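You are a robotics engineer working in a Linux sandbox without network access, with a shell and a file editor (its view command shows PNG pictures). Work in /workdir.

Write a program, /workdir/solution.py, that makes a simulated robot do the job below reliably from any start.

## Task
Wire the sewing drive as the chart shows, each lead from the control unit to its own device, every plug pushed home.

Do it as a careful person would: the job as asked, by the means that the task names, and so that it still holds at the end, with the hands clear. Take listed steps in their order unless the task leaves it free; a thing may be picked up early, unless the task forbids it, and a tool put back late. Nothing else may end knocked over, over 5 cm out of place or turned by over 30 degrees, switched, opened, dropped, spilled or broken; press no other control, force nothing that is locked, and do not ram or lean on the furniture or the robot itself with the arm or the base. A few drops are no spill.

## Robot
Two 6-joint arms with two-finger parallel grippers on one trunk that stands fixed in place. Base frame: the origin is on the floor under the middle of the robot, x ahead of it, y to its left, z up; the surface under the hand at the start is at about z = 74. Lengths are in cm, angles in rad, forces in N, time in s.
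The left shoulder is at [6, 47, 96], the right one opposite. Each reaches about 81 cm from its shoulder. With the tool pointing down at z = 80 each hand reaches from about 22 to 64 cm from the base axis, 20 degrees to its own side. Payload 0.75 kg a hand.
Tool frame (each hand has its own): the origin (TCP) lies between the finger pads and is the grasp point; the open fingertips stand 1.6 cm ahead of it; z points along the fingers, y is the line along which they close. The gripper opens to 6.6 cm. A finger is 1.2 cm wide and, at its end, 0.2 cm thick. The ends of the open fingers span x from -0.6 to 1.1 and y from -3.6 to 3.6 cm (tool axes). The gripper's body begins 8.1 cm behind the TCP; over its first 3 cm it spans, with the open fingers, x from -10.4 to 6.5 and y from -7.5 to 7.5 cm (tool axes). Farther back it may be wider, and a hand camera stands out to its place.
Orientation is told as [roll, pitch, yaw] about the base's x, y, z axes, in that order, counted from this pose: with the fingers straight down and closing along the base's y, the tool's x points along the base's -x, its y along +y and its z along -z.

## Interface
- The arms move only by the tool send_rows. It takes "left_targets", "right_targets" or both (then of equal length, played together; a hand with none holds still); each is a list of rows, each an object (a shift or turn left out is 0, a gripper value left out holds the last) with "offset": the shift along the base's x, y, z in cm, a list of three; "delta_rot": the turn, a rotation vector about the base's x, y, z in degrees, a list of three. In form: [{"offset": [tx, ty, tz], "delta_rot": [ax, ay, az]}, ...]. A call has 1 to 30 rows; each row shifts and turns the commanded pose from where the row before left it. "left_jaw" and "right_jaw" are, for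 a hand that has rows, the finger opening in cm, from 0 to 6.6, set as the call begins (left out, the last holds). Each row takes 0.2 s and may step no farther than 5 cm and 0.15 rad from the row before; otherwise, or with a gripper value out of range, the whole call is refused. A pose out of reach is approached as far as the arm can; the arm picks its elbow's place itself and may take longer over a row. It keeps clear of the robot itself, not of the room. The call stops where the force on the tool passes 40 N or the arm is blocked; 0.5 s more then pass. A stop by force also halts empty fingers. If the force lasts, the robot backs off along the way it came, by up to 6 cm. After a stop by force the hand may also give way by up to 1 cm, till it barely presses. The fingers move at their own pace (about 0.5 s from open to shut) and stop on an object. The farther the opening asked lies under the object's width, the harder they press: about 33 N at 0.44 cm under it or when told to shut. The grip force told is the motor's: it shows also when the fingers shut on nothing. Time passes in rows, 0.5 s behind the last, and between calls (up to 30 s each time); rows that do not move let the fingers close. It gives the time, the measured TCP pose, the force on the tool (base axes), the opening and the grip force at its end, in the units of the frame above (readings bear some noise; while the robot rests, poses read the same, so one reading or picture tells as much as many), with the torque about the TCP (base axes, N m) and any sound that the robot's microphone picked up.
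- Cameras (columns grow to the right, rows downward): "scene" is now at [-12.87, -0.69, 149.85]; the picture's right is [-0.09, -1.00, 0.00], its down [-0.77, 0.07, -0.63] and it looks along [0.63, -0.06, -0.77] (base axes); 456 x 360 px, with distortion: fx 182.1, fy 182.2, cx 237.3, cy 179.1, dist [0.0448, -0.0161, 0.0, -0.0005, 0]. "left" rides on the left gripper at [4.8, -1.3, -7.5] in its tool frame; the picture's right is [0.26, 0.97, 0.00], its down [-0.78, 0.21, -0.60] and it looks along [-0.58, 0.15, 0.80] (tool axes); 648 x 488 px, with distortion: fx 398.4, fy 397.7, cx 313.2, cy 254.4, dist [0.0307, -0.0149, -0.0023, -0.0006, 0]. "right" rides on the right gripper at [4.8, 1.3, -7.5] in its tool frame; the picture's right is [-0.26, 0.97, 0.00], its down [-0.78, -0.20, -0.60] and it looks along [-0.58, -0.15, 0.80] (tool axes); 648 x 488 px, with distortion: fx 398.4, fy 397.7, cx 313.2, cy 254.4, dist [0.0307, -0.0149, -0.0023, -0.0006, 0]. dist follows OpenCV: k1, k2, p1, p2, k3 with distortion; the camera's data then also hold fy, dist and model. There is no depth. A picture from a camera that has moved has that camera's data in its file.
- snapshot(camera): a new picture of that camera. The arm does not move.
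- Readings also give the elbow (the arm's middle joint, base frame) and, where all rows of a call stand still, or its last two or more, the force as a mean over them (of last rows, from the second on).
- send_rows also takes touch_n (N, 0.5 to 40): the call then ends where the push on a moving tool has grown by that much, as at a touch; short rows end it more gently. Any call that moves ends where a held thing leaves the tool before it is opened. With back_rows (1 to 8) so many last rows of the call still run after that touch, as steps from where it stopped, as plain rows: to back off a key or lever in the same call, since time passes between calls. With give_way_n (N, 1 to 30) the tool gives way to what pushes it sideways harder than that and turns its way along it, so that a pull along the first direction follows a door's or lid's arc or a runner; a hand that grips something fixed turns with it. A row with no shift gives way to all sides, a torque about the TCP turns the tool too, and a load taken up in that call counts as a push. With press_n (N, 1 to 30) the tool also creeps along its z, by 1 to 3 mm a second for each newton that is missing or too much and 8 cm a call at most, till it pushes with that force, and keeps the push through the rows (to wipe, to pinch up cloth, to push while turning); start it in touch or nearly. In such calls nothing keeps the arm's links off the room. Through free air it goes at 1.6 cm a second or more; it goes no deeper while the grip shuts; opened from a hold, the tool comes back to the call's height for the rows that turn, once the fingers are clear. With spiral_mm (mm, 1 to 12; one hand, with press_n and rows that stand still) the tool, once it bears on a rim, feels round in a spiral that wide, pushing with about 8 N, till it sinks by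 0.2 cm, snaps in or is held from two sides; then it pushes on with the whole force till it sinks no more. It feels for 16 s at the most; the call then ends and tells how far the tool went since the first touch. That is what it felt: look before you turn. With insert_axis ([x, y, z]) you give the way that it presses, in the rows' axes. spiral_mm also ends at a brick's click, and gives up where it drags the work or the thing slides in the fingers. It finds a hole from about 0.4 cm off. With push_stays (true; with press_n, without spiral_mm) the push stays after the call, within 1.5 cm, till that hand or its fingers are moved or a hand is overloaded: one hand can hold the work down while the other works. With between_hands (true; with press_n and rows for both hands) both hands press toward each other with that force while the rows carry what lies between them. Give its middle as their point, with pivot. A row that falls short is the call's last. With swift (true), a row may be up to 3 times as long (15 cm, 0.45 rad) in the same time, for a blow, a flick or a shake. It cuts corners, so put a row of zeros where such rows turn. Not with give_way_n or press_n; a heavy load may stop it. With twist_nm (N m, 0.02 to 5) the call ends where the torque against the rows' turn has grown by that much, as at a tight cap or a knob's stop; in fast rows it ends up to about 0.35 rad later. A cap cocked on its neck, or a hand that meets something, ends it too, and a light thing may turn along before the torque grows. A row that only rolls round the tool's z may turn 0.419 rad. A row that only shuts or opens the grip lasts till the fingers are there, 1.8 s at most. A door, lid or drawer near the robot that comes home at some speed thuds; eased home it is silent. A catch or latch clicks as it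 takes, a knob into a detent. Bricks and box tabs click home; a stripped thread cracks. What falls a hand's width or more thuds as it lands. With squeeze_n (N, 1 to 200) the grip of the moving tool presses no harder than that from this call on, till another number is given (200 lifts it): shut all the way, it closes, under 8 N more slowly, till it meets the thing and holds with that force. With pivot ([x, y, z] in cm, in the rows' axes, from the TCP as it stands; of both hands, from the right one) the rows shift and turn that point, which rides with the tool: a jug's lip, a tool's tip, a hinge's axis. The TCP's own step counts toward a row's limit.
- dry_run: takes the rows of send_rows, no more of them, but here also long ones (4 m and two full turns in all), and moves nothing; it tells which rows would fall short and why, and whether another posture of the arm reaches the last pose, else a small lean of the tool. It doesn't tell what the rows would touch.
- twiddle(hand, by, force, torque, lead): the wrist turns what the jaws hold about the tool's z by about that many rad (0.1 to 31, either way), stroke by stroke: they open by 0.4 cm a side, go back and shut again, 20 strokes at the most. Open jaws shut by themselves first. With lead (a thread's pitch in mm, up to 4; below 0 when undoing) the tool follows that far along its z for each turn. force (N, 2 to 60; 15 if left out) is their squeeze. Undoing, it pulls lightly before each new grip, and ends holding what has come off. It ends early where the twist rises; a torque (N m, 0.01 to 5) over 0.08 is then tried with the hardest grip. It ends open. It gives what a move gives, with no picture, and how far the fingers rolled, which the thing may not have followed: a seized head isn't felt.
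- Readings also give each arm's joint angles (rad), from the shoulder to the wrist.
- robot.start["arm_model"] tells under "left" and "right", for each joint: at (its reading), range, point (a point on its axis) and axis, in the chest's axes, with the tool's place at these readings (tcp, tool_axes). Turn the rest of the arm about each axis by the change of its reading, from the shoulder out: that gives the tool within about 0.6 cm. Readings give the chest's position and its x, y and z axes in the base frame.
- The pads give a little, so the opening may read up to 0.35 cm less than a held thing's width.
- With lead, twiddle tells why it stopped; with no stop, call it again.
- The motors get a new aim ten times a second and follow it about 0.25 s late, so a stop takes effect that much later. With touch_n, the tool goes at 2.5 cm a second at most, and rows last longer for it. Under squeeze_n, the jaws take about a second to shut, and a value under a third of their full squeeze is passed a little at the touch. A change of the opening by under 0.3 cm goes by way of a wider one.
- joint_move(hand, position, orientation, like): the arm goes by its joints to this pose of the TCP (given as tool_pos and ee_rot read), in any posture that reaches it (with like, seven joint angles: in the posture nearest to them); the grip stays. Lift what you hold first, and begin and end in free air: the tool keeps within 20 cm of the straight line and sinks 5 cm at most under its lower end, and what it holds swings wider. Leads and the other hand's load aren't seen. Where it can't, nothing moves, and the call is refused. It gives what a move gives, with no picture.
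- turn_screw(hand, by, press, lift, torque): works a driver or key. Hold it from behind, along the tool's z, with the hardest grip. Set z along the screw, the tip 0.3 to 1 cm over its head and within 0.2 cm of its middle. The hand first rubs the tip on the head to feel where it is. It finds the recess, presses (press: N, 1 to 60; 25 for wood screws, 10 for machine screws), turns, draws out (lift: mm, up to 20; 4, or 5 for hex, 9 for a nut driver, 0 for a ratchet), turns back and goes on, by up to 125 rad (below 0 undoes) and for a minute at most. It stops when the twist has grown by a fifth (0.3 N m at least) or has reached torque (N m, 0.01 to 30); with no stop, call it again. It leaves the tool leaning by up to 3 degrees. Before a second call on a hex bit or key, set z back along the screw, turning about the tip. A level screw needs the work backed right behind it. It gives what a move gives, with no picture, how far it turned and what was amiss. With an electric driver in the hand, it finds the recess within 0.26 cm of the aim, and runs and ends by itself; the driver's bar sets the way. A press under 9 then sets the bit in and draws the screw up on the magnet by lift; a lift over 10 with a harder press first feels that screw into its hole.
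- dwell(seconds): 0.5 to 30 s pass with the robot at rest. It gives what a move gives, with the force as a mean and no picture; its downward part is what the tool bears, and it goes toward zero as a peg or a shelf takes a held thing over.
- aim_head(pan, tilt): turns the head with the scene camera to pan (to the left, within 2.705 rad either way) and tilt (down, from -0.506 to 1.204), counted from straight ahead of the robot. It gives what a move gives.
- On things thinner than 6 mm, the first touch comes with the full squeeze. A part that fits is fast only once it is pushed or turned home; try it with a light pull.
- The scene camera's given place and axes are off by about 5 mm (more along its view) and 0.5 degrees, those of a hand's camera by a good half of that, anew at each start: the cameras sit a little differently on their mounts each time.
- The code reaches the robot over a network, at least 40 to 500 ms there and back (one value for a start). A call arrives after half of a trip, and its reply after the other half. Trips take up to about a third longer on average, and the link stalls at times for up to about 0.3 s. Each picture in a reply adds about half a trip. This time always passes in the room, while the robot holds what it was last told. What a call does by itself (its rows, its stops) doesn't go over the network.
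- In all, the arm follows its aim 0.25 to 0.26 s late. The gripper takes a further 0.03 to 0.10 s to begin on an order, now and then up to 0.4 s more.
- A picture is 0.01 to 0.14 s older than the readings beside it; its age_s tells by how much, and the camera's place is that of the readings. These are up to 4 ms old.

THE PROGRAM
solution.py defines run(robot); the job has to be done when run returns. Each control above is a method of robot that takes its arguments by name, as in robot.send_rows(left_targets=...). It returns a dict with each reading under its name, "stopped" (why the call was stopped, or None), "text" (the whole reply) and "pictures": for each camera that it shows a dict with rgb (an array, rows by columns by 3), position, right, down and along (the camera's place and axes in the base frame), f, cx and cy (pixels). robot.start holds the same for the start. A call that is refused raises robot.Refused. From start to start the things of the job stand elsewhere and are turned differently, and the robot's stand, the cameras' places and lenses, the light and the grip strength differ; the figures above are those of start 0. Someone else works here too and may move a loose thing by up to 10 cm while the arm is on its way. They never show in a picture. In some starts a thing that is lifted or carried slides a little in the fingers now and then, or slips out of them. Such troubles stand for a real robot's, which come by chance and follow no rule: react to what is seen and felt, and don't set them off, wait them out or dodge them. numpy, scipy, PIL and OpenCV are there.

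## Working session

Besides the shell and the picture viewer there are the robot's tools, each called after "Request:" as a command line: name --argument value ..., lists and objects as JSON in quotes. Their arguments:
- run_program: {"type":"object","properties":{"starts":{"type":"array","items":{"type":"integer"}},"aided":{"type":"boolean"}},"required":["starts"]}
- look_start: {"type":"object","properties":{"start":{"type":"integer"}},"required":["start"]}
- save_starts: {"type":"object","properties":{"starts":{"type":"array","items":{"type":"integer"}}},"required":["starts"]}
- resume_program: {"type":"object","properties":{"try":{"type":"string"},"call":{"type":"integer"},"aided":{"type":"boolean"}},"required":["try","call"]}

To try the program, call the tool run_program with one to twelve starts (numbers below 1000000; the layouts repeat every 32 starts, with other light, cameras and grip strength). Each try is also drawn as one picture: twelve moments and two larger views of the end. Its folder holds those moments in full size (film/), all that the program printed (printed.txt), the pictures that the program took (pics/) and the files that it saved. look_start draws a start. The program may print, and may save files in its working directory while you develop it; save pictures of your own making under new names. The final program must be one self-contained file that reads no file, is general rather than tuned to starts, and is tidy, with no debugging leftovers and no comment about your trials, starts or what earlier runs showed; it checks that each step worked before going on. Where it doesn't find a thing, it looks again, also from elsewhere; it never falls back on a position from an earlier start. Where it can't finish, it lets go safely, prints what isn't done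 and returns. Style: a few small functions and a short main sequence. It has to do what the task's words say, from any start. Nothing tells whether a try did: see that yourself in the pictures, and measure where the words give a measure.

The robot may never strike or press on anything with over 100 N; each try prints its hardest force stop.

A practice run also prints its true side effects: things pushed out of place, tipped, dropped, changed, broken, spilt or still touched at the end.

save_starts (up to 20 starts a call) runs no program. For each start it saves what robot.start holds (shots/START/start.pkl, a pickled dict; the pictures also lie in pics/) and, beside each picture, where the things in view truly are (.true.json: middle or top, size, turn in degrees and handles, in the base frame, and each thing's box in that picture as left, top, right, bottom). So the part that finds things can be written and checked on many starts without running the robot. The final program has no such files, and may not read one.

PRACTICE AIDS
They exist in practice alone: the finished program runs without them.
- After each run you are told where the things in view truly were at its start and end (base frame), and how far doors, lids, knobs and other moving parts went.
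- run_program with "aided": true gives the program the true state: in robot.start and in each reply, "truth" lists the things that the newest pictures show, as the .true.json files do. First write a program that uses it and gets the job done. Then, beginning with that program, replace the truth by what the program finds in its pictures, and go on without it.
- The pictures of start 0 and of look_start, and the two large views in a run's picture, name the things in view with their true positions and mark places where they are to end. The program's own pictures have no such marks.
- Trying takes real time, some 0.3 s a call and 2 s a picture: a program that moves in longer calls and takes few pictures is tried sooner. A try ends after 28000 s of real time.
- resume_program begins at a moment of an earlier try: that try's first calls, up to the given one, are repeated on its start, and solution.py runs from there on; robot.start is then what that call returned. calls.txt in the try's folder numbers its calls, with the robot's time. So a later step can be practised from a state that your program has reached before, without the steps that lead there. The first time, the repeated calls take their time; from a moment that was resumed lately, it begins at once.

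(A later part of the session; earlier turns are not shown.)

```bash
cd /workdir; for s in 0 4 7; do echo == $s; grep -E "JOB|TROUBLE|HOME|route|Trace|Error|PEEK|hoist|TEXT" runs/019_start$s/out.txt | cut -c1-230; done
```

```text
== 0
1    TEXT right joints allow a turn about the tool's z of: [2.793, -3.142]
2    TEXT left joints allow a turn about the tool's z of: [3.665, -2.443]
4    TEXT left joints allow a turn about the tool's z of: [4.189, -1.745]
6    TEXT left joints allow a turn about the tool's z of: [3.84, -2.269]
8    TEXT left joints allow a turn about the tool's z of: [4.712, -1.222]
10    TEXT left joints allow a turn about the tool's z of: [3.491, -2.443]
12    TEXT left joints allow a turn about the tool's z of: [2.618, -3.316]
14    TEXT left joints allow a turn about the tool's z of: [3.142, -2.793]
15    TEXT right joints allow a turn about the tool's z of: [2.443, -3.665]
17    TEXT right joints allow a turn about the tool's z of: [1.92, -4.014]
19    TEXT right joints allow a turn about the tool's z of: [2.443, -3.491]
21    TEXT right joints allow a turn about the tool's z of: [1.396, -4.538]
23    TEXT right joints allow a turn about the tool's z of: [3.142, -2.967]
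25    TEXT right joints allow a turn about the tool's z of: [4.014, -2.094]
27    TEXT right joints allow a turn about the tool's z of: [2.967, -3.142]
29    TEXT right joints allow a turn about the tool's z of: [2.443, -3.491]
31    TEXT right joints allow a turn about the tool's z of: [2.094, -3.84]
33    TEXT right joints allow a turn about the tool's z of: [2.967, -2.967]
34    TEXT left joints allow a turn about the tool's z of: [3.84, -2.094]
36    TEXT left joints allow a turn about the tool's z of: [3.491, -2.443]
37 JOB right white cost 13.7 grasp 12.9 -0.10 pitch 10  lean -0.0   from (-9.9 0.2 0.8 yaw 50) spot (-19.0 10.0 0.8 yaw 118) to -8.40
38    TEXT left joints allow a turn about the tool's z of: [3.142, -2.793]
39    TEXT right joints allow a turn about the tool's z of: [2.967, -2.967]
41    TEXT right joints allow a turn about the tool's z of: [3.142, -2.967]
42    TEXT right joints allow a turn about the tool's z of: [3.142, -2.967]
43    TEXT right joints allow a turn about the tool's z of: [3.142, -2.967]
44    TEXT right joints allow a turn about the tool's z of: [3.142, -2.967]
45    TEXT right joints allow a turn about the tool's z of: [3.142, -2.967]
45 hoist ['(-9.3 0.9 50.6 yaw -151) pitch 65', '(-20.3 13.8 50.9 yaw -151) pitch 80', '(-10.2 3.4 30.9 yaw -151) pitch 19'] [0.54 0.3  0.32]
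46    TEXT right joints allow a turn about the tool's z of: [2.269, -3.665]
47 PEEK up [ 1.  1. -6.] w(-8.4 1.5 50.8 y29 t146) w(-16.3 0.4 5.2 y-154 t5)
48    TEXT right joints allow a turn about the tool's z of: [1.745, -4.189]
49 PEEK on [ -1. -15.  -7.] w(-19.3 14.5 50.3 y28 t160) w(-22.0 13.3 3.8 y-151 t2)
50    TEXT right joints allow a turn about the tool's z of: [1.92, -4.189]
51 PEEK on [-1.  6. -2.] w(-19.0 14.2 51.1 y28 t160) w(-21.4 13.0 4.6 y-150 t2)
52    TEXT right joints allow a turn about the tool's z of: [2.618, -3.491]
53 PEEK on [ -8. -14.  -7.] w(-10.0 3.3 29.7 y29 t99) w(-23.2 8.1 0.8 y-77 t86)
54    TEXT right joints allow a turn about the tool's z of: [2.094, -3.84]
56    TEXT right joints allow a turn about the tool's z of: [2.269, -3.84]
57    TEXT right joints allow a turn about the tool's z of: [2.269, -3.665]
59    TEXT right joints allow a turn about the tool's z of: [2.269, -3.665]
60    TEXT right joints allow a turn about the tool's z of: [2.269, -3.665]
61    TEXT right joints allow a turn about the tool's z of: [2.269, -3.665]
62    TEXT right joints allow a turn about the tool's z of: [2.269, -3.665]
63    TEXT right joints allow a turn about the tool's z of: [2.269, -3.665]
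64    TEXT right joints allow a turn about the tool's z of: [2.269, -3.665]
65    TEXT right joints allow a turn about the tool's z of: [2.269, -3.665]
66    TEXT right joints allow a turn about the tool's z of: [2.269, -3.665]
67    TEXT right joints allow a turn about the tool's z of: [2.269, -3.665]
68    TEXT right joints allow a turn about the tool's z of: [2.269, -3.665]
69    TEXT right joints allow a turn about the tool's z of: [2.269, -3.665]
70    TEXT right joints allow a turn about the tool's z of: [2.269, -3.665]
71    TEXT right joints allow a turn about the tool's z of: [2.269, -3.665]
72    TEXT right joints allow a turn about the tool's z of: [2.269, -3.665] | heard: snap
73    TEXT right joints allow a turn about the tool's z of: [2.269, -3.665]
74    TEXT right joints allow a turn about the tool's z of: [2.269, -3.665]
75    TEXT right joints allow a turn about the tool's z of: [2.269, -3.665]
77 HOME white -8.40 PEEK done [ 0.  0. -7.] w(-1.6 -8.4 3.2 y0 t89) w(-24.5 7.4 0.7 y116 t90)
78    TEXT right joints allow a turn about the tool's z of: [2.967, -2.967]
79    TEXT left joints allow a turn about the tool's z of: [4.014, -1.92]
80 JOB right white cost 5.5 grasp 3.9 -0.55 pitch 35  lean -0.0   from (-24.6 7.4 0.8 yaw 119) spot False to -39.50
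81    TEXT left joints allow a turn about the tool's z of: [3.142, -2.793]
82    TEXT right joints allow a turn about the tool's z of: [4.887, -1.047]
84    TEXT right joints allow a turn about the tool's z of: [4.887, -1.047]
85    TEXT right hand out of reach, approached as far as the arm can: row 1 (row 1: the arm would meet the robot's body; short by 0.7 cm and 0.017 rad) | right joints allow a turn about the tool's z of: [4.189, -1.047]
85 TROUBLE the right arm fell short: out of reach
86    TEXT right joints allow a turn about the tool's z of: [4.189, -1.047]
87    TEXT right joints allow a turn about the tool's z of: [4.189, -1.047]
88    TEXT right joints allow a turn about the tool's z of: [4.189, -1.047]
89    TEXT right joints allow a turn about the tool's z of: [4.887, -1.222]
90    TEXT right joints allow a turn about the tool's z of: [1.92, -4.014]
91 JOB right white cost 8.6 grasp 5.3 -0.10 pitch 40  lean -0.0   from (-24.6 7.5 0.8 yaw 119) spot False to -39.50
92    TEXT right joints allow a turn about the tool's z of: [5.061, -0.873]
94    TEXT right joints allow a turn about the tool's z of: [4.363, -0.873]
95    TEXT right joints allow a turn about the tool's z of: [4.363, -0.873]
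96    TEXT right joints allow a turn about the tool's z of: [4.363, -0.873]
97    TEXT right joints allow a turn about the tool's z of: [4.363, -0.873]
98    TEXT right joints allow a turn about the tool's z of: [4.363, -0.873]
99    TEXT right joints allow a turn about the tool's z of: [2.967, -2.967]
100    TEXT right joints allow a turn about the tool's z of: [1.047, -4.887]
102    TEXT right hand out of reach, approached as far as the arm can: row 10 (row 10: joint 4 at its end (1 is at the shoulder); short by 0.3 cm and 0.052 rad) | right joints allow a turn about the tool's z of: [0.0, -5.934]
102 TROUBLE the right arm fell short: out of reach
103    TEXT right joints allow a turn about the tool's z of: [0.0, -5.934]
103       route 9 -2.48
104    TEXT right hand out of reach, approached as far as the arm can: row 16 (row 16: joint 4 at its end (1 is at the shoulder); short by 1.5 cm and 0.017 rad) | right joints allow a turn about the tool's z of: [0.0, -2.269]
105    TEXT right joints allow a turn about the tool's z of: [0.0, -2.269]
105       route 9 -2.48
106    TEXT right hand out of reach, approached as far as the arm can: row 11 (row 11: joint 4, 6 at its end (1 is at the shoulder); short by 1.4 cm and 0.017 rad) | right joints allow a turn about the tool's z of: [0.0, -2.269]
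107    TEXT right joints allow a turn about the tool's z of: [0.0, -2.269]
108    TEXT right joints allow a turn about the tool's z of: [0.0, -2.269]
108       route 9 -1.46
109    TEXT right hand out of reach, approached as far as the arm can: row 3 (row 3: the arm can't take that pose from this posture; short by 2.0 cm and 0.035 rad) | right joints allow a turn about the tool's z of: [1.047, -2.443]
109 TROUBLE outside the right arm fell short: out of reach
109       route 9 -0.08
110    TEXT right hand out of reach, approached as far as the arm can: row 1 (row 1: the arm can't take that pose from this posture; short by 1.5 cm and 0.017 rad) | right joints allow a turn about the tool's z of: [2.094, -2.618]
110 TROUBLE outside the right arm fell short: out of reach
111    TEXT right joints allow a turn about the tool's z of: [2.967, -3.142]
112    TEXT left joints allow a turn about the tool's z of: [3.142, -2.793]
114    TEXT left joints allow a turn about the tool's z of: [3.491, -2.443]
116    TEXT left joints allow a turn about the tool's z of: [3.84, -2.094]
118    TEXT left joints allow a turn about the tool's z of: [3.142, -2.793]
119    TEXT right joints allow a turn about the tool's z of: [2.094, -3.84]
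121    TEXT right joints allow a turn about the tool's z of: [2.443, -3.491]
122 JOB right white cost 6.9 grasp 6.1 0.35 pitch 28  lean -0.0   from (-15.9 -33.6 0.8 yaw 80) spot False to -39.50
123    TEXT right joints allow a turn about the tool's z of: [5.411, -0.524]
125    TEXT right joints allow a turn about the tool's z of: [5.585, -0.524]
126    TEXT right joints allow a turn about the tool's z of: [5.585, -0.349]
127    TEXT right joints allow a turn about the tool's z of: [5.585, -0.349]
128    TEXT right joints allow a turn about the tool's z of: [5.585, -0.349]
129    TEXT right joints allow a turn about the tool's z of: [5.585, -0.349]
130    TEXT right joints allow a turn about the tool's z of: [3.316, -2.793]
131    TEXT right joints allow a turn about the tool's z of: [1.745, -4.363]
133    TEXT right joints allow a turn about the tool's z of: [1.571, -4.363]
134    TEXT right joints allow a turn about the tool's z of: [1.571, -4.363]
136    TEXT right joints allow a turn about the tool's z of: [1.571, -4.363]
137    TEXT right joints allow a turn about the tool's z of: [1.571, -4.363]
138    TEXT right joints allow a turn about the tool's z of: [1.745, -4.363]
139    TEXT right joints allow a turn about the tool's z of: [1.745, -4.363]
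140    TEXT right joints allow a turn about the tool's z of: [1.745, -4.363]
141    TEXT right joints allow a turn about the tool's z of: [1.745, -4.363]
142    TEXT right joints allow a turn about the tool's z of: [1.745, -4.363]
143    TEXT right joints allow a turn about the tool's z of: [1.745, -4.363]
144    TEXT right joints allow a turn about the tool's z of: [1.745, -4.363]
145    TEXT right joints allow a turn about the tool's z of: [1.745, -4.189]
146    TEXT right joints allow a turn about the tool's z of: [1.745, -4.189]
147    TEXT right joints allow a turn about the tool's z of: [1.745, -4.189]
148    TEXT right joints allow a turn about the tool's z of: [1.745, -4.189] | heard: snap
149    TEXT right joints allow a turn about the tool's z of: [1.745, -4.189]
150    TEXT right joints allow a turn about the tool's z of: [1.745, -4.189]
151    TEXT right joints allow a turn about the tool's z of: [1.92, -4.189]
153 HOME white -39.50 PEEK done [  9.   3. -10.] w(-1.5 -39.5 3.3 y175 t87)
154    TEXT right joints allow a turn about the tool's z of: [2.967, -3.142]
155    TEXT left joints allow a turn about the tool's z of: [3.84, -2.094]
156 JOB right blue cost 12.2 grasp 4.1 -0.10 pitch 28 back lean 0.0   from (-5.4 12.0 0.7 yaw -120) spot (-15.0 7.0 0.7 yaw 180) to None
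157    TEXT left joints allow a turn about the tool's z of: [3.142, -2.793]
158    TEXT right joints allow a turn about the tool's z of: [3.316, -2.793]
160    TEXT right joints allow a turn about the tool's z of: [3.142, -2.793]
161    TEXT right joints allow a turn about the tool's z of: [3.142, -2.793]
162    TEXT right joints allow a turn about the tool's z of: [3.142, -2.793]
163    TEXT right joints allow a turn about the tool's z of: [3.142, -2.793]
164    TEXT right joints allow a turn about the tool's z of: [3.142, -2.793]
165    TEXT right joints allow a turn about the tool's z of: [1.396, -2.094]
166    TEXT right joints allow a turn about the tool's z of: [1.396, -2.094]
167    TEXT right joints allow a turn about the tool's z of: [1.396, -2.094]
168    TEXT right joints allow a turn about the tool's z of: [1.396, -4.538]
169    TEXT right joints allow a turn about the tool's z of: [2.967, -3.142]
170    TEXT left joints allow a turn about the tool's z of: [4.014, -1.92]
171 JOB right blue cost 2.4 grasp 2.3 -0.10 pitch 0  lean 0.0   from (-14.7 7.2 0.7 yaw -140) spot (-13.0 8.0 0.7 yaw 98) to -20.00
172    TEXT left joints allow a turn about the tool's z of: [3.142, -2.793]
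173    TEXT right joints allow a turn about the tool's z of: [5.236, -0.698]
174    TEXT right joints allow a turn about the tool's z of: [5.934, -0.175]
176    TEXT right joints allow a turn about the tool's z of: [5.934, -0.175]
177    TEXT right joints allow a turn about the tool's z of: [5.934, -0.175]
178    TEXT right joints allow a turn about the tool's z of: [5.934, -0.175]
179    TEXT right joints allow a turn about the tool's z of: [5.934, -0.175]
180    TEXT right joints allow a turn about the tool's z of: [5.934, -0.175]
180 hoist ['(-14.5 7.0 51.1 yaw -81) pitch 80', '(-13.6 12.1 51.1 yaw -81) pitch 80', '(-12.2 2.6 31.7 yaw -81) pitch 20'] [0.53 0.29 0.33]
181    TEXT right joints allow a turn about the tool's z of: [4.363, -1.571]
182 PEEK up [12. 11.  5.] b(-13.6 8.3 51.2 y97 t170) b(-16.9 7.6 4.3 y-74 t24)
183    TEXT right joints allow a turn about the tool's z of: [4.189, -1.745]
184 PEEK on [ -9. -12.  -8.] b(-13.4 13.4 50.7 y98 t170) b(-7.1 13.1 3.8 y-72 t9)
185    TEXT right joints allow a turn about the tool's z of: [4.189, -1.745]
186 PEEK on [-12. -11.  -7.] b(-13.4 13.1 51.1 y99 t170) b(-11.8 14.0 3.8 y-71 t17)
187    TEXT right joints allow a turn about the tool's z of: [4.014, -2.094]
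188 PEEK on [1. 1. 4.] b(-12.6 3.1 31.2 y101 t111) b(-12.7 0.8 1.0 y-41 t90)
190    TEXT right joints allow a turn about the tool's z of: [2.443, -3.491]
192    TEXT right joints allow a turn about the tool's z of: [2.443, -3.491]
193    TEXT right joints allow a turn about the tool's z of: [2.618, -3.491]
195    TEXT right joints allow a turn about the tool's z of: [2.618, -3.491]
196    TEXT right joints allow a turn about the tool's z of: [2.618, -3.491]
197    TEXT right joints allow a turn about the tool's z of: [2.618, -3.491]
198    TEXT right joints allow a turn about the tool's z of: [2.618, -3.491]
199    TEXT right joints allow a turn about the tool's z of: [2.618, -3.491]
200    TEXT right joints allow a turn about the tool's z of: [2.618, -3.491]
201    TEXT right joints allow a turn about the tool's z of: [2.618, -3.491]
202    TEXT right joints allow a turn about the tool's z of: [2.618, -3.491]
203    TEXT right joints allow a turn about the tool's z of: [2.618, -3.491]
204    TEXT right joints allow a turn about the tool's z of: [2.618, -3.491]
205    TEXT right joints allow a turn about the tool's z of: [2.618, -3.491]
206    TEXT right joints allow a turn about the tool's z of: [2.618, -3.491]
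207    TEXT right joints allow a turn about the tool's z of: [2.618, -3.491]
208    TEXT right joints allow a turn about the tool's z of: [2.618, -3.491]
< truncated lines 185-356 >
...e tool's z of: [2.094, -4.014]
199    TEXT right joints allow a turn about the tool's z of: [1.92, -4.014]
200    TEXT right joints allow a turn about the tool's z of: [1.92, -4.014]
201    TEXT right joints allow a turn about the tool's z of: [2.094, -4.014] | heard: snap
202    TEXT right joints allow a turn about the tool's z of: [1.92, -4.014]
203    TEXT right joints allow a turn about the tool's z of: [1.92, -4.014]
204    TEXT right joints allow a turn about the tool's z of: [1.92, -4.014]
206    TEXT right joints allow a turn about the tool's z of: [1.92, -4.014]
208 HOME white -8.40 PEEK done [-0. -1. -5.] w(-1.6 -8.3 3.2 y-2 t91) w(-10.7 -40.2 0.7 y-68 t90)
209    TEXT right joints allow a turn about the tool's z of: [2.618, -3.316]
211    TEXT right joints allow a turn about the tool's z of: [2.967, -2.967]
212 PEEK end None y(-10.5 -29.0 0.7 y76 t90) y(-7.1 -28.9 0.7 y100 t90) r(-1.7 22.5 3.2 y1 t90) r(-1.6 4.2 3.2 y-1 t90) b(-13.1 19.5 0.7 y-72 t90) b(-9.5 20.6 0.7 y-72 t90) g(-9.9 48.6 0.7 y103 t90) g(-6.2 49.4 0.7 y103 t90) w(-1.
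== 7
1    TEXT right joints allow a turn about the tool's z of: [2.967, -3.142]
2    TEXT left joints allow a turn about the tool's z of: [3.665, -2.269]
4    TEXT left joints allow a turn about the tool's z of: [4.189, -1.745]
6    TEXT left joints allow a turn about the tool's z of: [3.665, -2.269]
8    TEXT left joints allow a turn about the tool's z of: [4.712, -1.396]
10    TEXT left joints allow a turn about the tool's z of: [3.142, -2.793]
12    TEXT left joints allow a turn about the tool's z of: [2.269, -3.84]
14    TEXT left joints allow a turn about the tool's z of: [3.142, -2.967]
15    TEXT right joints allow a turn about the tool's z of: [2.443, -3.665]
17    TEXT right joints allow a turn about the tool's z of: [1.745, -4.189]
19    TEXT right joints allow a turn about the tool's z of: [2.269, -3.665]
21    TEXT right joints allow a turn about the tool's z of: [1.222, -4.712]
23    TEXT right joints allow a turn about the tool's z of: [2.618, -3.316]
25    TEXT right joints allow a turn about the tool's z of: [3.491, -2.443]
27    TEXT right joints allow a turn about the tool's z of: [2.443, -3.491]
29    TEXT right joints allow a turn about the tool's z of: [2.793, -3.142]
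31    TEXT right joints allow a turn about the tool's z of: [2.094, -3.84]
33    TEXT right joints allow a turn about the tool's z of: [2.793, -3.142]
34    TEXT left joints allow a turn about the tool's z of: [3.84, -2.094]
36    TEXT left joints allow a turn about the tool's z of: [3.491, -2.443]
38    TEXT left joints allow a turn about the tool's z of: [3.142, -2.967]
39 JOB left blue cost 15.0 grasp 5.1 -0.10 pitch 40  lean 0.0   from (-4.2 24.3 0.7 yaw -60) spot (-19.0 18.0 0.7 yaw 119) to 0.00
40    TEXT left joints allow a turn about the tool's z of: [0.698, -5.411]
42    TEXT left joints allow a turn about the tool's z of: [0.524, -5.411]
43    TEXT left joints allow a turn about the tool's z of: [0.524, -5.411]
44    TEXT left joints allow a turn about the tool's z of: [0.524, -5.411]
45    TEXT left joints allow a turn about the tool's z of: [0.524, -5.411]
46    TEXT left joints allow a turn about the tool's z of: [0.524, -5.411]
46 hoist ['(-9.0 20.6 45.7 yaw 119) pitch 19', '(-19.1 18.1 45.7 yaw 119) pitch 19', '(-12.3 5.9 28.7 yaw 119) pitch 19'] [0.35 0.43 0.73]
47    TEXT left joints allow a turn about the tool's z of: [1.92, -4.014]
48    TEXT left joints allow a turn about the tool's z of: [2.443, -3.491]
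49 PEEK up [ 1. -0. -8.] b(-4.2 33.5 3.8 y47 t17) b(-7.4 22.3 44.7 y-64 t74)
50    TEXT left joints allow a turn about the tool's z of: [2.618, -3.316]
51 PEEK on [ 8. -6. 10.] b(-18.5 28.1 2.9 y65 t16) b(-17.6 21.1 44.6 y-61 t74)
52    TEXT left joints allow a turn about the tool's z of: [2.793, -3.316]
53 PEEK on [ -5.   6. -10.] b(-18.6 29.8 2.7 y61 t16) b(-17.0 21.3 43.8 y-59 t71)
54    TEXT left joints allow a turn about the tool's z of: [2.793, -3.142]
55 PEEK on [-5.  6. -3.] b(-16.5 27.4 1.5 y86 t73) b(-10.8 9.5 27.2 y-60 t72)
56    TEXT left joints allow a turn about the tool's z of: [4.712, -1.222]
58    TEXT left joints allow a turn about the tool's z of: [4.712, -1.222]
59    TEXT left joints allow a turn about the tool's z of: [4.712, -1.396]
61    TEXT left joints allow a turn about the tool's z of: [4.712, -1.396]
62    TEXT left joints allow a turn about the tool's z of: [4.712, -1.396]
63    TEXT left joints allow a turn about the tool's z of: [4.712, -1.396]
64    TEXT left joints allow a turn about the tool's z of: [4.712, -1.396]
65    TEXT left joints allow a turn about the tool's z of: [4.712, -1.396]
66    TEXT left joints allow a turn about the tool's z of: [4.712, -1.396]
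67    TEXT left joints allow a turn about the tool's z of: [4.538, -1.396]
68    TEXT left joints allow a turn about the tool's z of: [4.538, -1.396]
69    TEXT left joints allow a turn about the tool's z of: [4.538, -1.396]
70    TEXT left joints allow a turn about the tool's z of: [4.538, -1.396]
71    TEXT left joints allow a turn about the tool's z of: [4.538, -1.396]
72    TEXT left joints allow a turn about the tool's z of: [4.538, -1.396]
73    TEXT left joints allow a turn about the tool's z of: [4.538, -1.396]
74    TEXT left joints allow a turn about the tool's z of: [4.538, -1.396]
75    TEXT left joints allow a turn about the tool's z of: [4.538, -1.396]
76    TEXT left joints allow a turn about the tool's z of: [4.538, -1.396]
77    TEXT left joints allow a turn about the tool's z of: [4.538, -1.396] | heard: snap
78    TEXT left joints allow a turn about the tool's z of: [4.538, -1.396]
79    TEXT left joints allow a turn about the tool's z of: [4.538, -1.396]
80    TEXT left joints allow a turn about the tool's z of: [4.538, -1.396]
82 HOME blue 0.00 PEEK done [  9. -14.  -7.] b(-18.1 25.4 0.9 y167 t82) b(-0.3 3.7 3.2 y-1 t91)
83    TEXT left joints allow a turn about the tool's z of: [3.665, -2.269]
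85    TEXT left joints allow a turn about the tool's z of: [3.142, -2.967]
86    TEXT right joints allow a turn about the tool's z of: [2.094, -3.84]
87    TEXT right joints allow a turn about the tool's z of: [2.094, -4.014]
88 JOB left blue cost 9.9 grasp 0.8 -0.10 pitch 10  lean -0.0   from (-19.9 21.0 0.7 yaw 170) spot (-9.0 -6.6 0.7 yaw -59) to None
89    TEXT right joints allow a turn about the tool's z of: [2.793, -3.142]
90    TEXT right joints allow a turn about the tool's z of: [2.793, -3.142]
91    TEXT left joints allow a turn about the tool's z of: [0.698, -5.236]
92    TEXT left joints allow a turn about the tool's z of: [0.349, -5.585]
94    TEXT left joints allow a turn about the tool's z of: [0.175, -5.76]
95    TEXT left joints allow a turn about the tool's z of: [0.175, -5.76]
96    TEXT left joints allow a turn about the tool's z of: [0.175, -5.76]
97    TEXT left joints allow a turn about the tool's z of: [0.175, -5.76]
98    TEXT left joints allow a turn about the tool's z of: [0.175, -5.76]
99    TEXT left joints allow a turn about the tool's z of: [1.222, -4.712]
100    TEXT left joints allow a turn about the tool's z of: [2.443, -3.491]
101    TEXT left joints allow a turn about the tool's z of: [2.967, -3.142]
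102    TEXT left joints allow a turn about the tool's z of: [2.967, -3.142]
103    TEXT left joints allow a turn about the tool's z of: [2.967, -3.142]
104    TEXT left joints allow a turn about the tool's z of: [2.967, -3.142]
105    TEXT left joints allow a turn about the tool's z of: [3.142, -2.967]
106    TEXT left joints allow a turn about the tool's z of: [3.142, -2.967]
107    TEXT right joints allow a turn about the tool's z of: [2.094, -4.014]
108    TEXT right joints allow a turn about the tool's z of: [2.094, -4.014]
109 JOB right blue cost 0.7 grasp 0.7 -0.10 pitch 0  lean 0.0   from (-9.3 -6.6 0.7 yaw -60) spot False to -20.00
110    TEXT right joints allow a turn about the tool's z of: [1.047, -4.887]
112    TEXT right joints allow a turn about the tool's z of: [1.047, -4.887]
113    TEXT right joints allow a turn about the tool's z of: [1.047, -4.887]
114    TEXT right joints allow a turn about the tool's z of: [1.047, -4.887]
115    TEXT right joints allow a turn about the tool's z of: [1.047, -4.887]
116    TEXT right joints allow a turn about the tool's z of: [1.047, -4.887]
117    TEXT right joints allow a turn about the tool's z of: [2.094, -4.014]
118    TEXT right joints allow a turn about the tool's z of: [2.269, -3.665]
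120    TEXT right joints allow a turn about the tool's z of: [2.269, -3.665]
121    TEXT right joints allow a turn about the tool's z of: [2.269, -3.665]
123    TEXT right joints allow a turn about the tool's z of: [2.269, -3.665]
124    TEXT right joints allow a turn about the tool's z of: [2.269, -3.665]
125    TEXT right joints allow a turn about the tool's z of: [2.269, -3.665]
126    TEXT right joints allow a turn about the tool's z of: [2.269, -3.665]
127    TEXT right joints allow a turn about the tool's z of: [2.269, -3.665]
128    TEXT right joints allow a turn about the tool's z of: [2.269, -3.665]
129    TEXT right joints allow a turn about the tool's z of: [2.269, -3.665]
130    TEXT right joints allow a turn about the tool's z of: [2.443, -3.665]
131    TEXT right joints allow a turn about the tool's z of: [2.443, -3.665]
132    TEXT right joints allow a turn about the tool's z of: [2.443, -3.665]
133    TEXT right joints allow a turn about the tool's z of: [2.443, -3.665]
134    TEXT right joints allow a turn about the tool's z of: [2.443, -3.665]
135    TEXT right joints allow a turn about the tool's z of: [2.443, -3.665]
136    TEXT right joints allow a turn about the tool's z of: [2.443, -3.665]
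137    TEXT right joints allow a turn about the tool's z of: [2.443, -3.665]
138    TEXT right joints allow a turn about the tool's z of: [2.443, -3.665]
139    TEXT right joints allow a turn about the tool's z of: [2.443, -3.665] | heard: snap
140    TEXT right joints allow a turn about the tool's z of: [2.269, -3.665]
141    TEXT right joints allow a turn about the tool's z of: [2.269, -3.665]
142    TEXT right joints allow a turn about the tool's z of: [2.269, -3.665]
144 HOME blue -20.00 PEEK done [ 2.  2. -7.] b(-1.0 -16.3 3.2 y0 t90) b(-0.3 3.7 3.2 y-1 t91)
145    TEXT right joints allow a turn about the tool's z of: [2.443, -3.491]
147    TEXT right joints allow a turn about the tool's z of: [2.094, -3.84]
148 JOB right yellow cost 12.7 grasp 4.3 -0.10 pitch 35  lean 0.0   from (-7.6 -28.9 0.8 yaw -50) spot (-19.0 -10.0 0.8 yaw -118) to 8.40
149    TEXT right joints allow a turn about the tool's z of: [0.698, -5.236]
151    TEXT right joints allow a turn about the tool's z of: [0.698, -5.236]
152    TEXT right joints allow a turn about the tool's z of: [0.698, -5.236]
153    TEXT right joints allow a turn about the tool's z of: [0.698, -5.236]
154    TEXT right joints allow a turn about the tool's z of: [0.698, -5.236]
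155    TEXT right joints allow a turn about the tool's z of: [0.698, -5.236]
155 hoist ['(-9.0 -25.1 46.1 yaw -118) pitch 19', '(-20.0 -11.7 47.2 yaw -118) pitch 35', '(-13.3 0.6 30.2 yaw -118) pitch 35'] [0.3  0.47 0.49]
156    TEXT right joints allow a turn about the tool's z of: [2.793, -3.142]
157    TEXT right joints allow a turn about the tool's z of: [3.491, -2.443]
158 PEEK up [ 2.  2. -7.] y(-7.4 -19.5 45.0 y62 t76) y(-9.4 -16.4 3.3 y-140 t22)
159    TEXT right joints allow a turn about the tool's z of: [2.967, -2.967]
160 PEEK on [ 5. 10.  9.] y(-18.4 -5.5 47.2 y63 t93) y(-18.3 -14.9 3.4 y-151 t17)
161    TEXT right joints allow a turn about the tool's z of: [2.967, -2.967]
162 PEEK on [ 6. 10.  7.] y(-18.1 -5.8 46.1 y62 t92) y(-18.6 -14.8 3.2 y-152 t23)
163    TEXT right joints allow a turn about the tool's z of: [2.967, -2.967]
164 PEEK on [ -7. -12.  -3.] y(-11.5 6.1 28.2 y62 t90) y(-18.6 -14.8 3.2 y-151 t23)
165    TEXT right joints allow a turn about the tool's z of: [0.873, -5.061]
167    TEXT right joints allow a turn about the tool's z of: [0.873, -5.061]
168    TEXT right joints allow a turn about the tool's z of: [1.047, -4.887]
170    TEXT right joints allow a turn about the tool's z of: [1.222, -4.887]
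171    TEXT right joints allow a turn about the tool's z of: [1.222, -4.887]
172    TEXT right joints allow a turn about the tool's z of: [1.222, -4.887]
173    TEXT right joints allow a turn about the tool's z of: [1.222, -4.887]
174    TEXT right joints allow a turn about the tool's z of: [1.222, -4.887]
175    TEXT right joints allow a turn about the tool's z of: [1.222, -4.887]
176    TEXT right joints allow a turn about the tool's z of: [1.222, -4.887]
177    TEXT right joints allow a turn about the tool's z of: [1.222, -4.712]
178    TEXT right joints allow a turn about the tool's z of: [1.222, -4.712]
179    TEXT right joints allow a turn about the tool's z of: [1.222, -4.712]
180    TEXT right joints allow a turn about the tool's z of: [1.396, -4.712]
181    TEXT right joints allow a turn about the tool's z of: [1.396, -4.712]
182    TEXT right joints allow a turn about the tool's z of: [1.396, -4.712]
183    TEXT right joints allow a turn about the tool's z of: [1.396, -4.712]
184    TEXT right joints allow a turn about the tool's z of: [1.396, -4.712]
185    TEXT right joints allow a turn about the tool's z of: [1.396, -4.712]
186    TEXT right joints allow a turn about the tool's z of: [1.396, -4.712]
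187    TEXT right joints allow a turn about the tool's z of: [1.396, -4.712]
188    TEXT right joints allow a turn about the tool's z of: [1.396, -4.712]
189    TEXT right joints allow a turn about the tool's z of: [1.396, -4.712]
190    TEXT right joints allow a turn about the tool's z of: [1.396, -4.712]
191    TEXT right joints allow a turn about the tool's z of: [1.396, -4.712]
192    TEXT right joints allow a turn about the tool's z of: [1.396, -4.712]
193    TEXT right joints allow a turn about the tool's z of: [1.396, -4.712]
194    TEXT right joints allow a turn about the tool's z of: [1.396, -4.712]
195    TEXT right joints allow a turn about the tool's z of: [1.396, -4.712]
196    TEXT right joints allow a turn about the tool's z of: [1.396, -4.538]
197    TEXT right joints allow a turn about the tool's z of: [1.396, -4.538] | heard: snap
198    TEXT right joints allow a turn about the tool's z of: [1.396, -4.538]
199    TEXT right joints allow a turn about the tool's z of: [1.396, -4.538]
200    TEXT right joints allow a turn about the tool's z of: [1.396, -4.712]
202 HOME yellow 8.40 PEEK done [10. 19. -7.] y(0.8 12.1 3.2 y0 t90)
203    TEXT right joints allow a turn about the tool's z of: [2.094, -3.84]
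205    TEXT right joints allow a turn about the tool's z of: [2.094, -3.84]
208 PEEK end None y(0.8 12.1 3.2 y0 t90) y(-16.7 -16.3 1.1 y-79 t82) r(-22.8 -14.6 0.7 y118 t90) r(-19.4 -12.9 0.7 y118 t90) b(-1.0 -16.3 3.2 y-1 t90) b(-0.3 3.7 3.2 y0 t91) g(-14.8 46.1 0.7 y-85 t90) g(-10.7 44.9 0.7 y-106 t90) w
```

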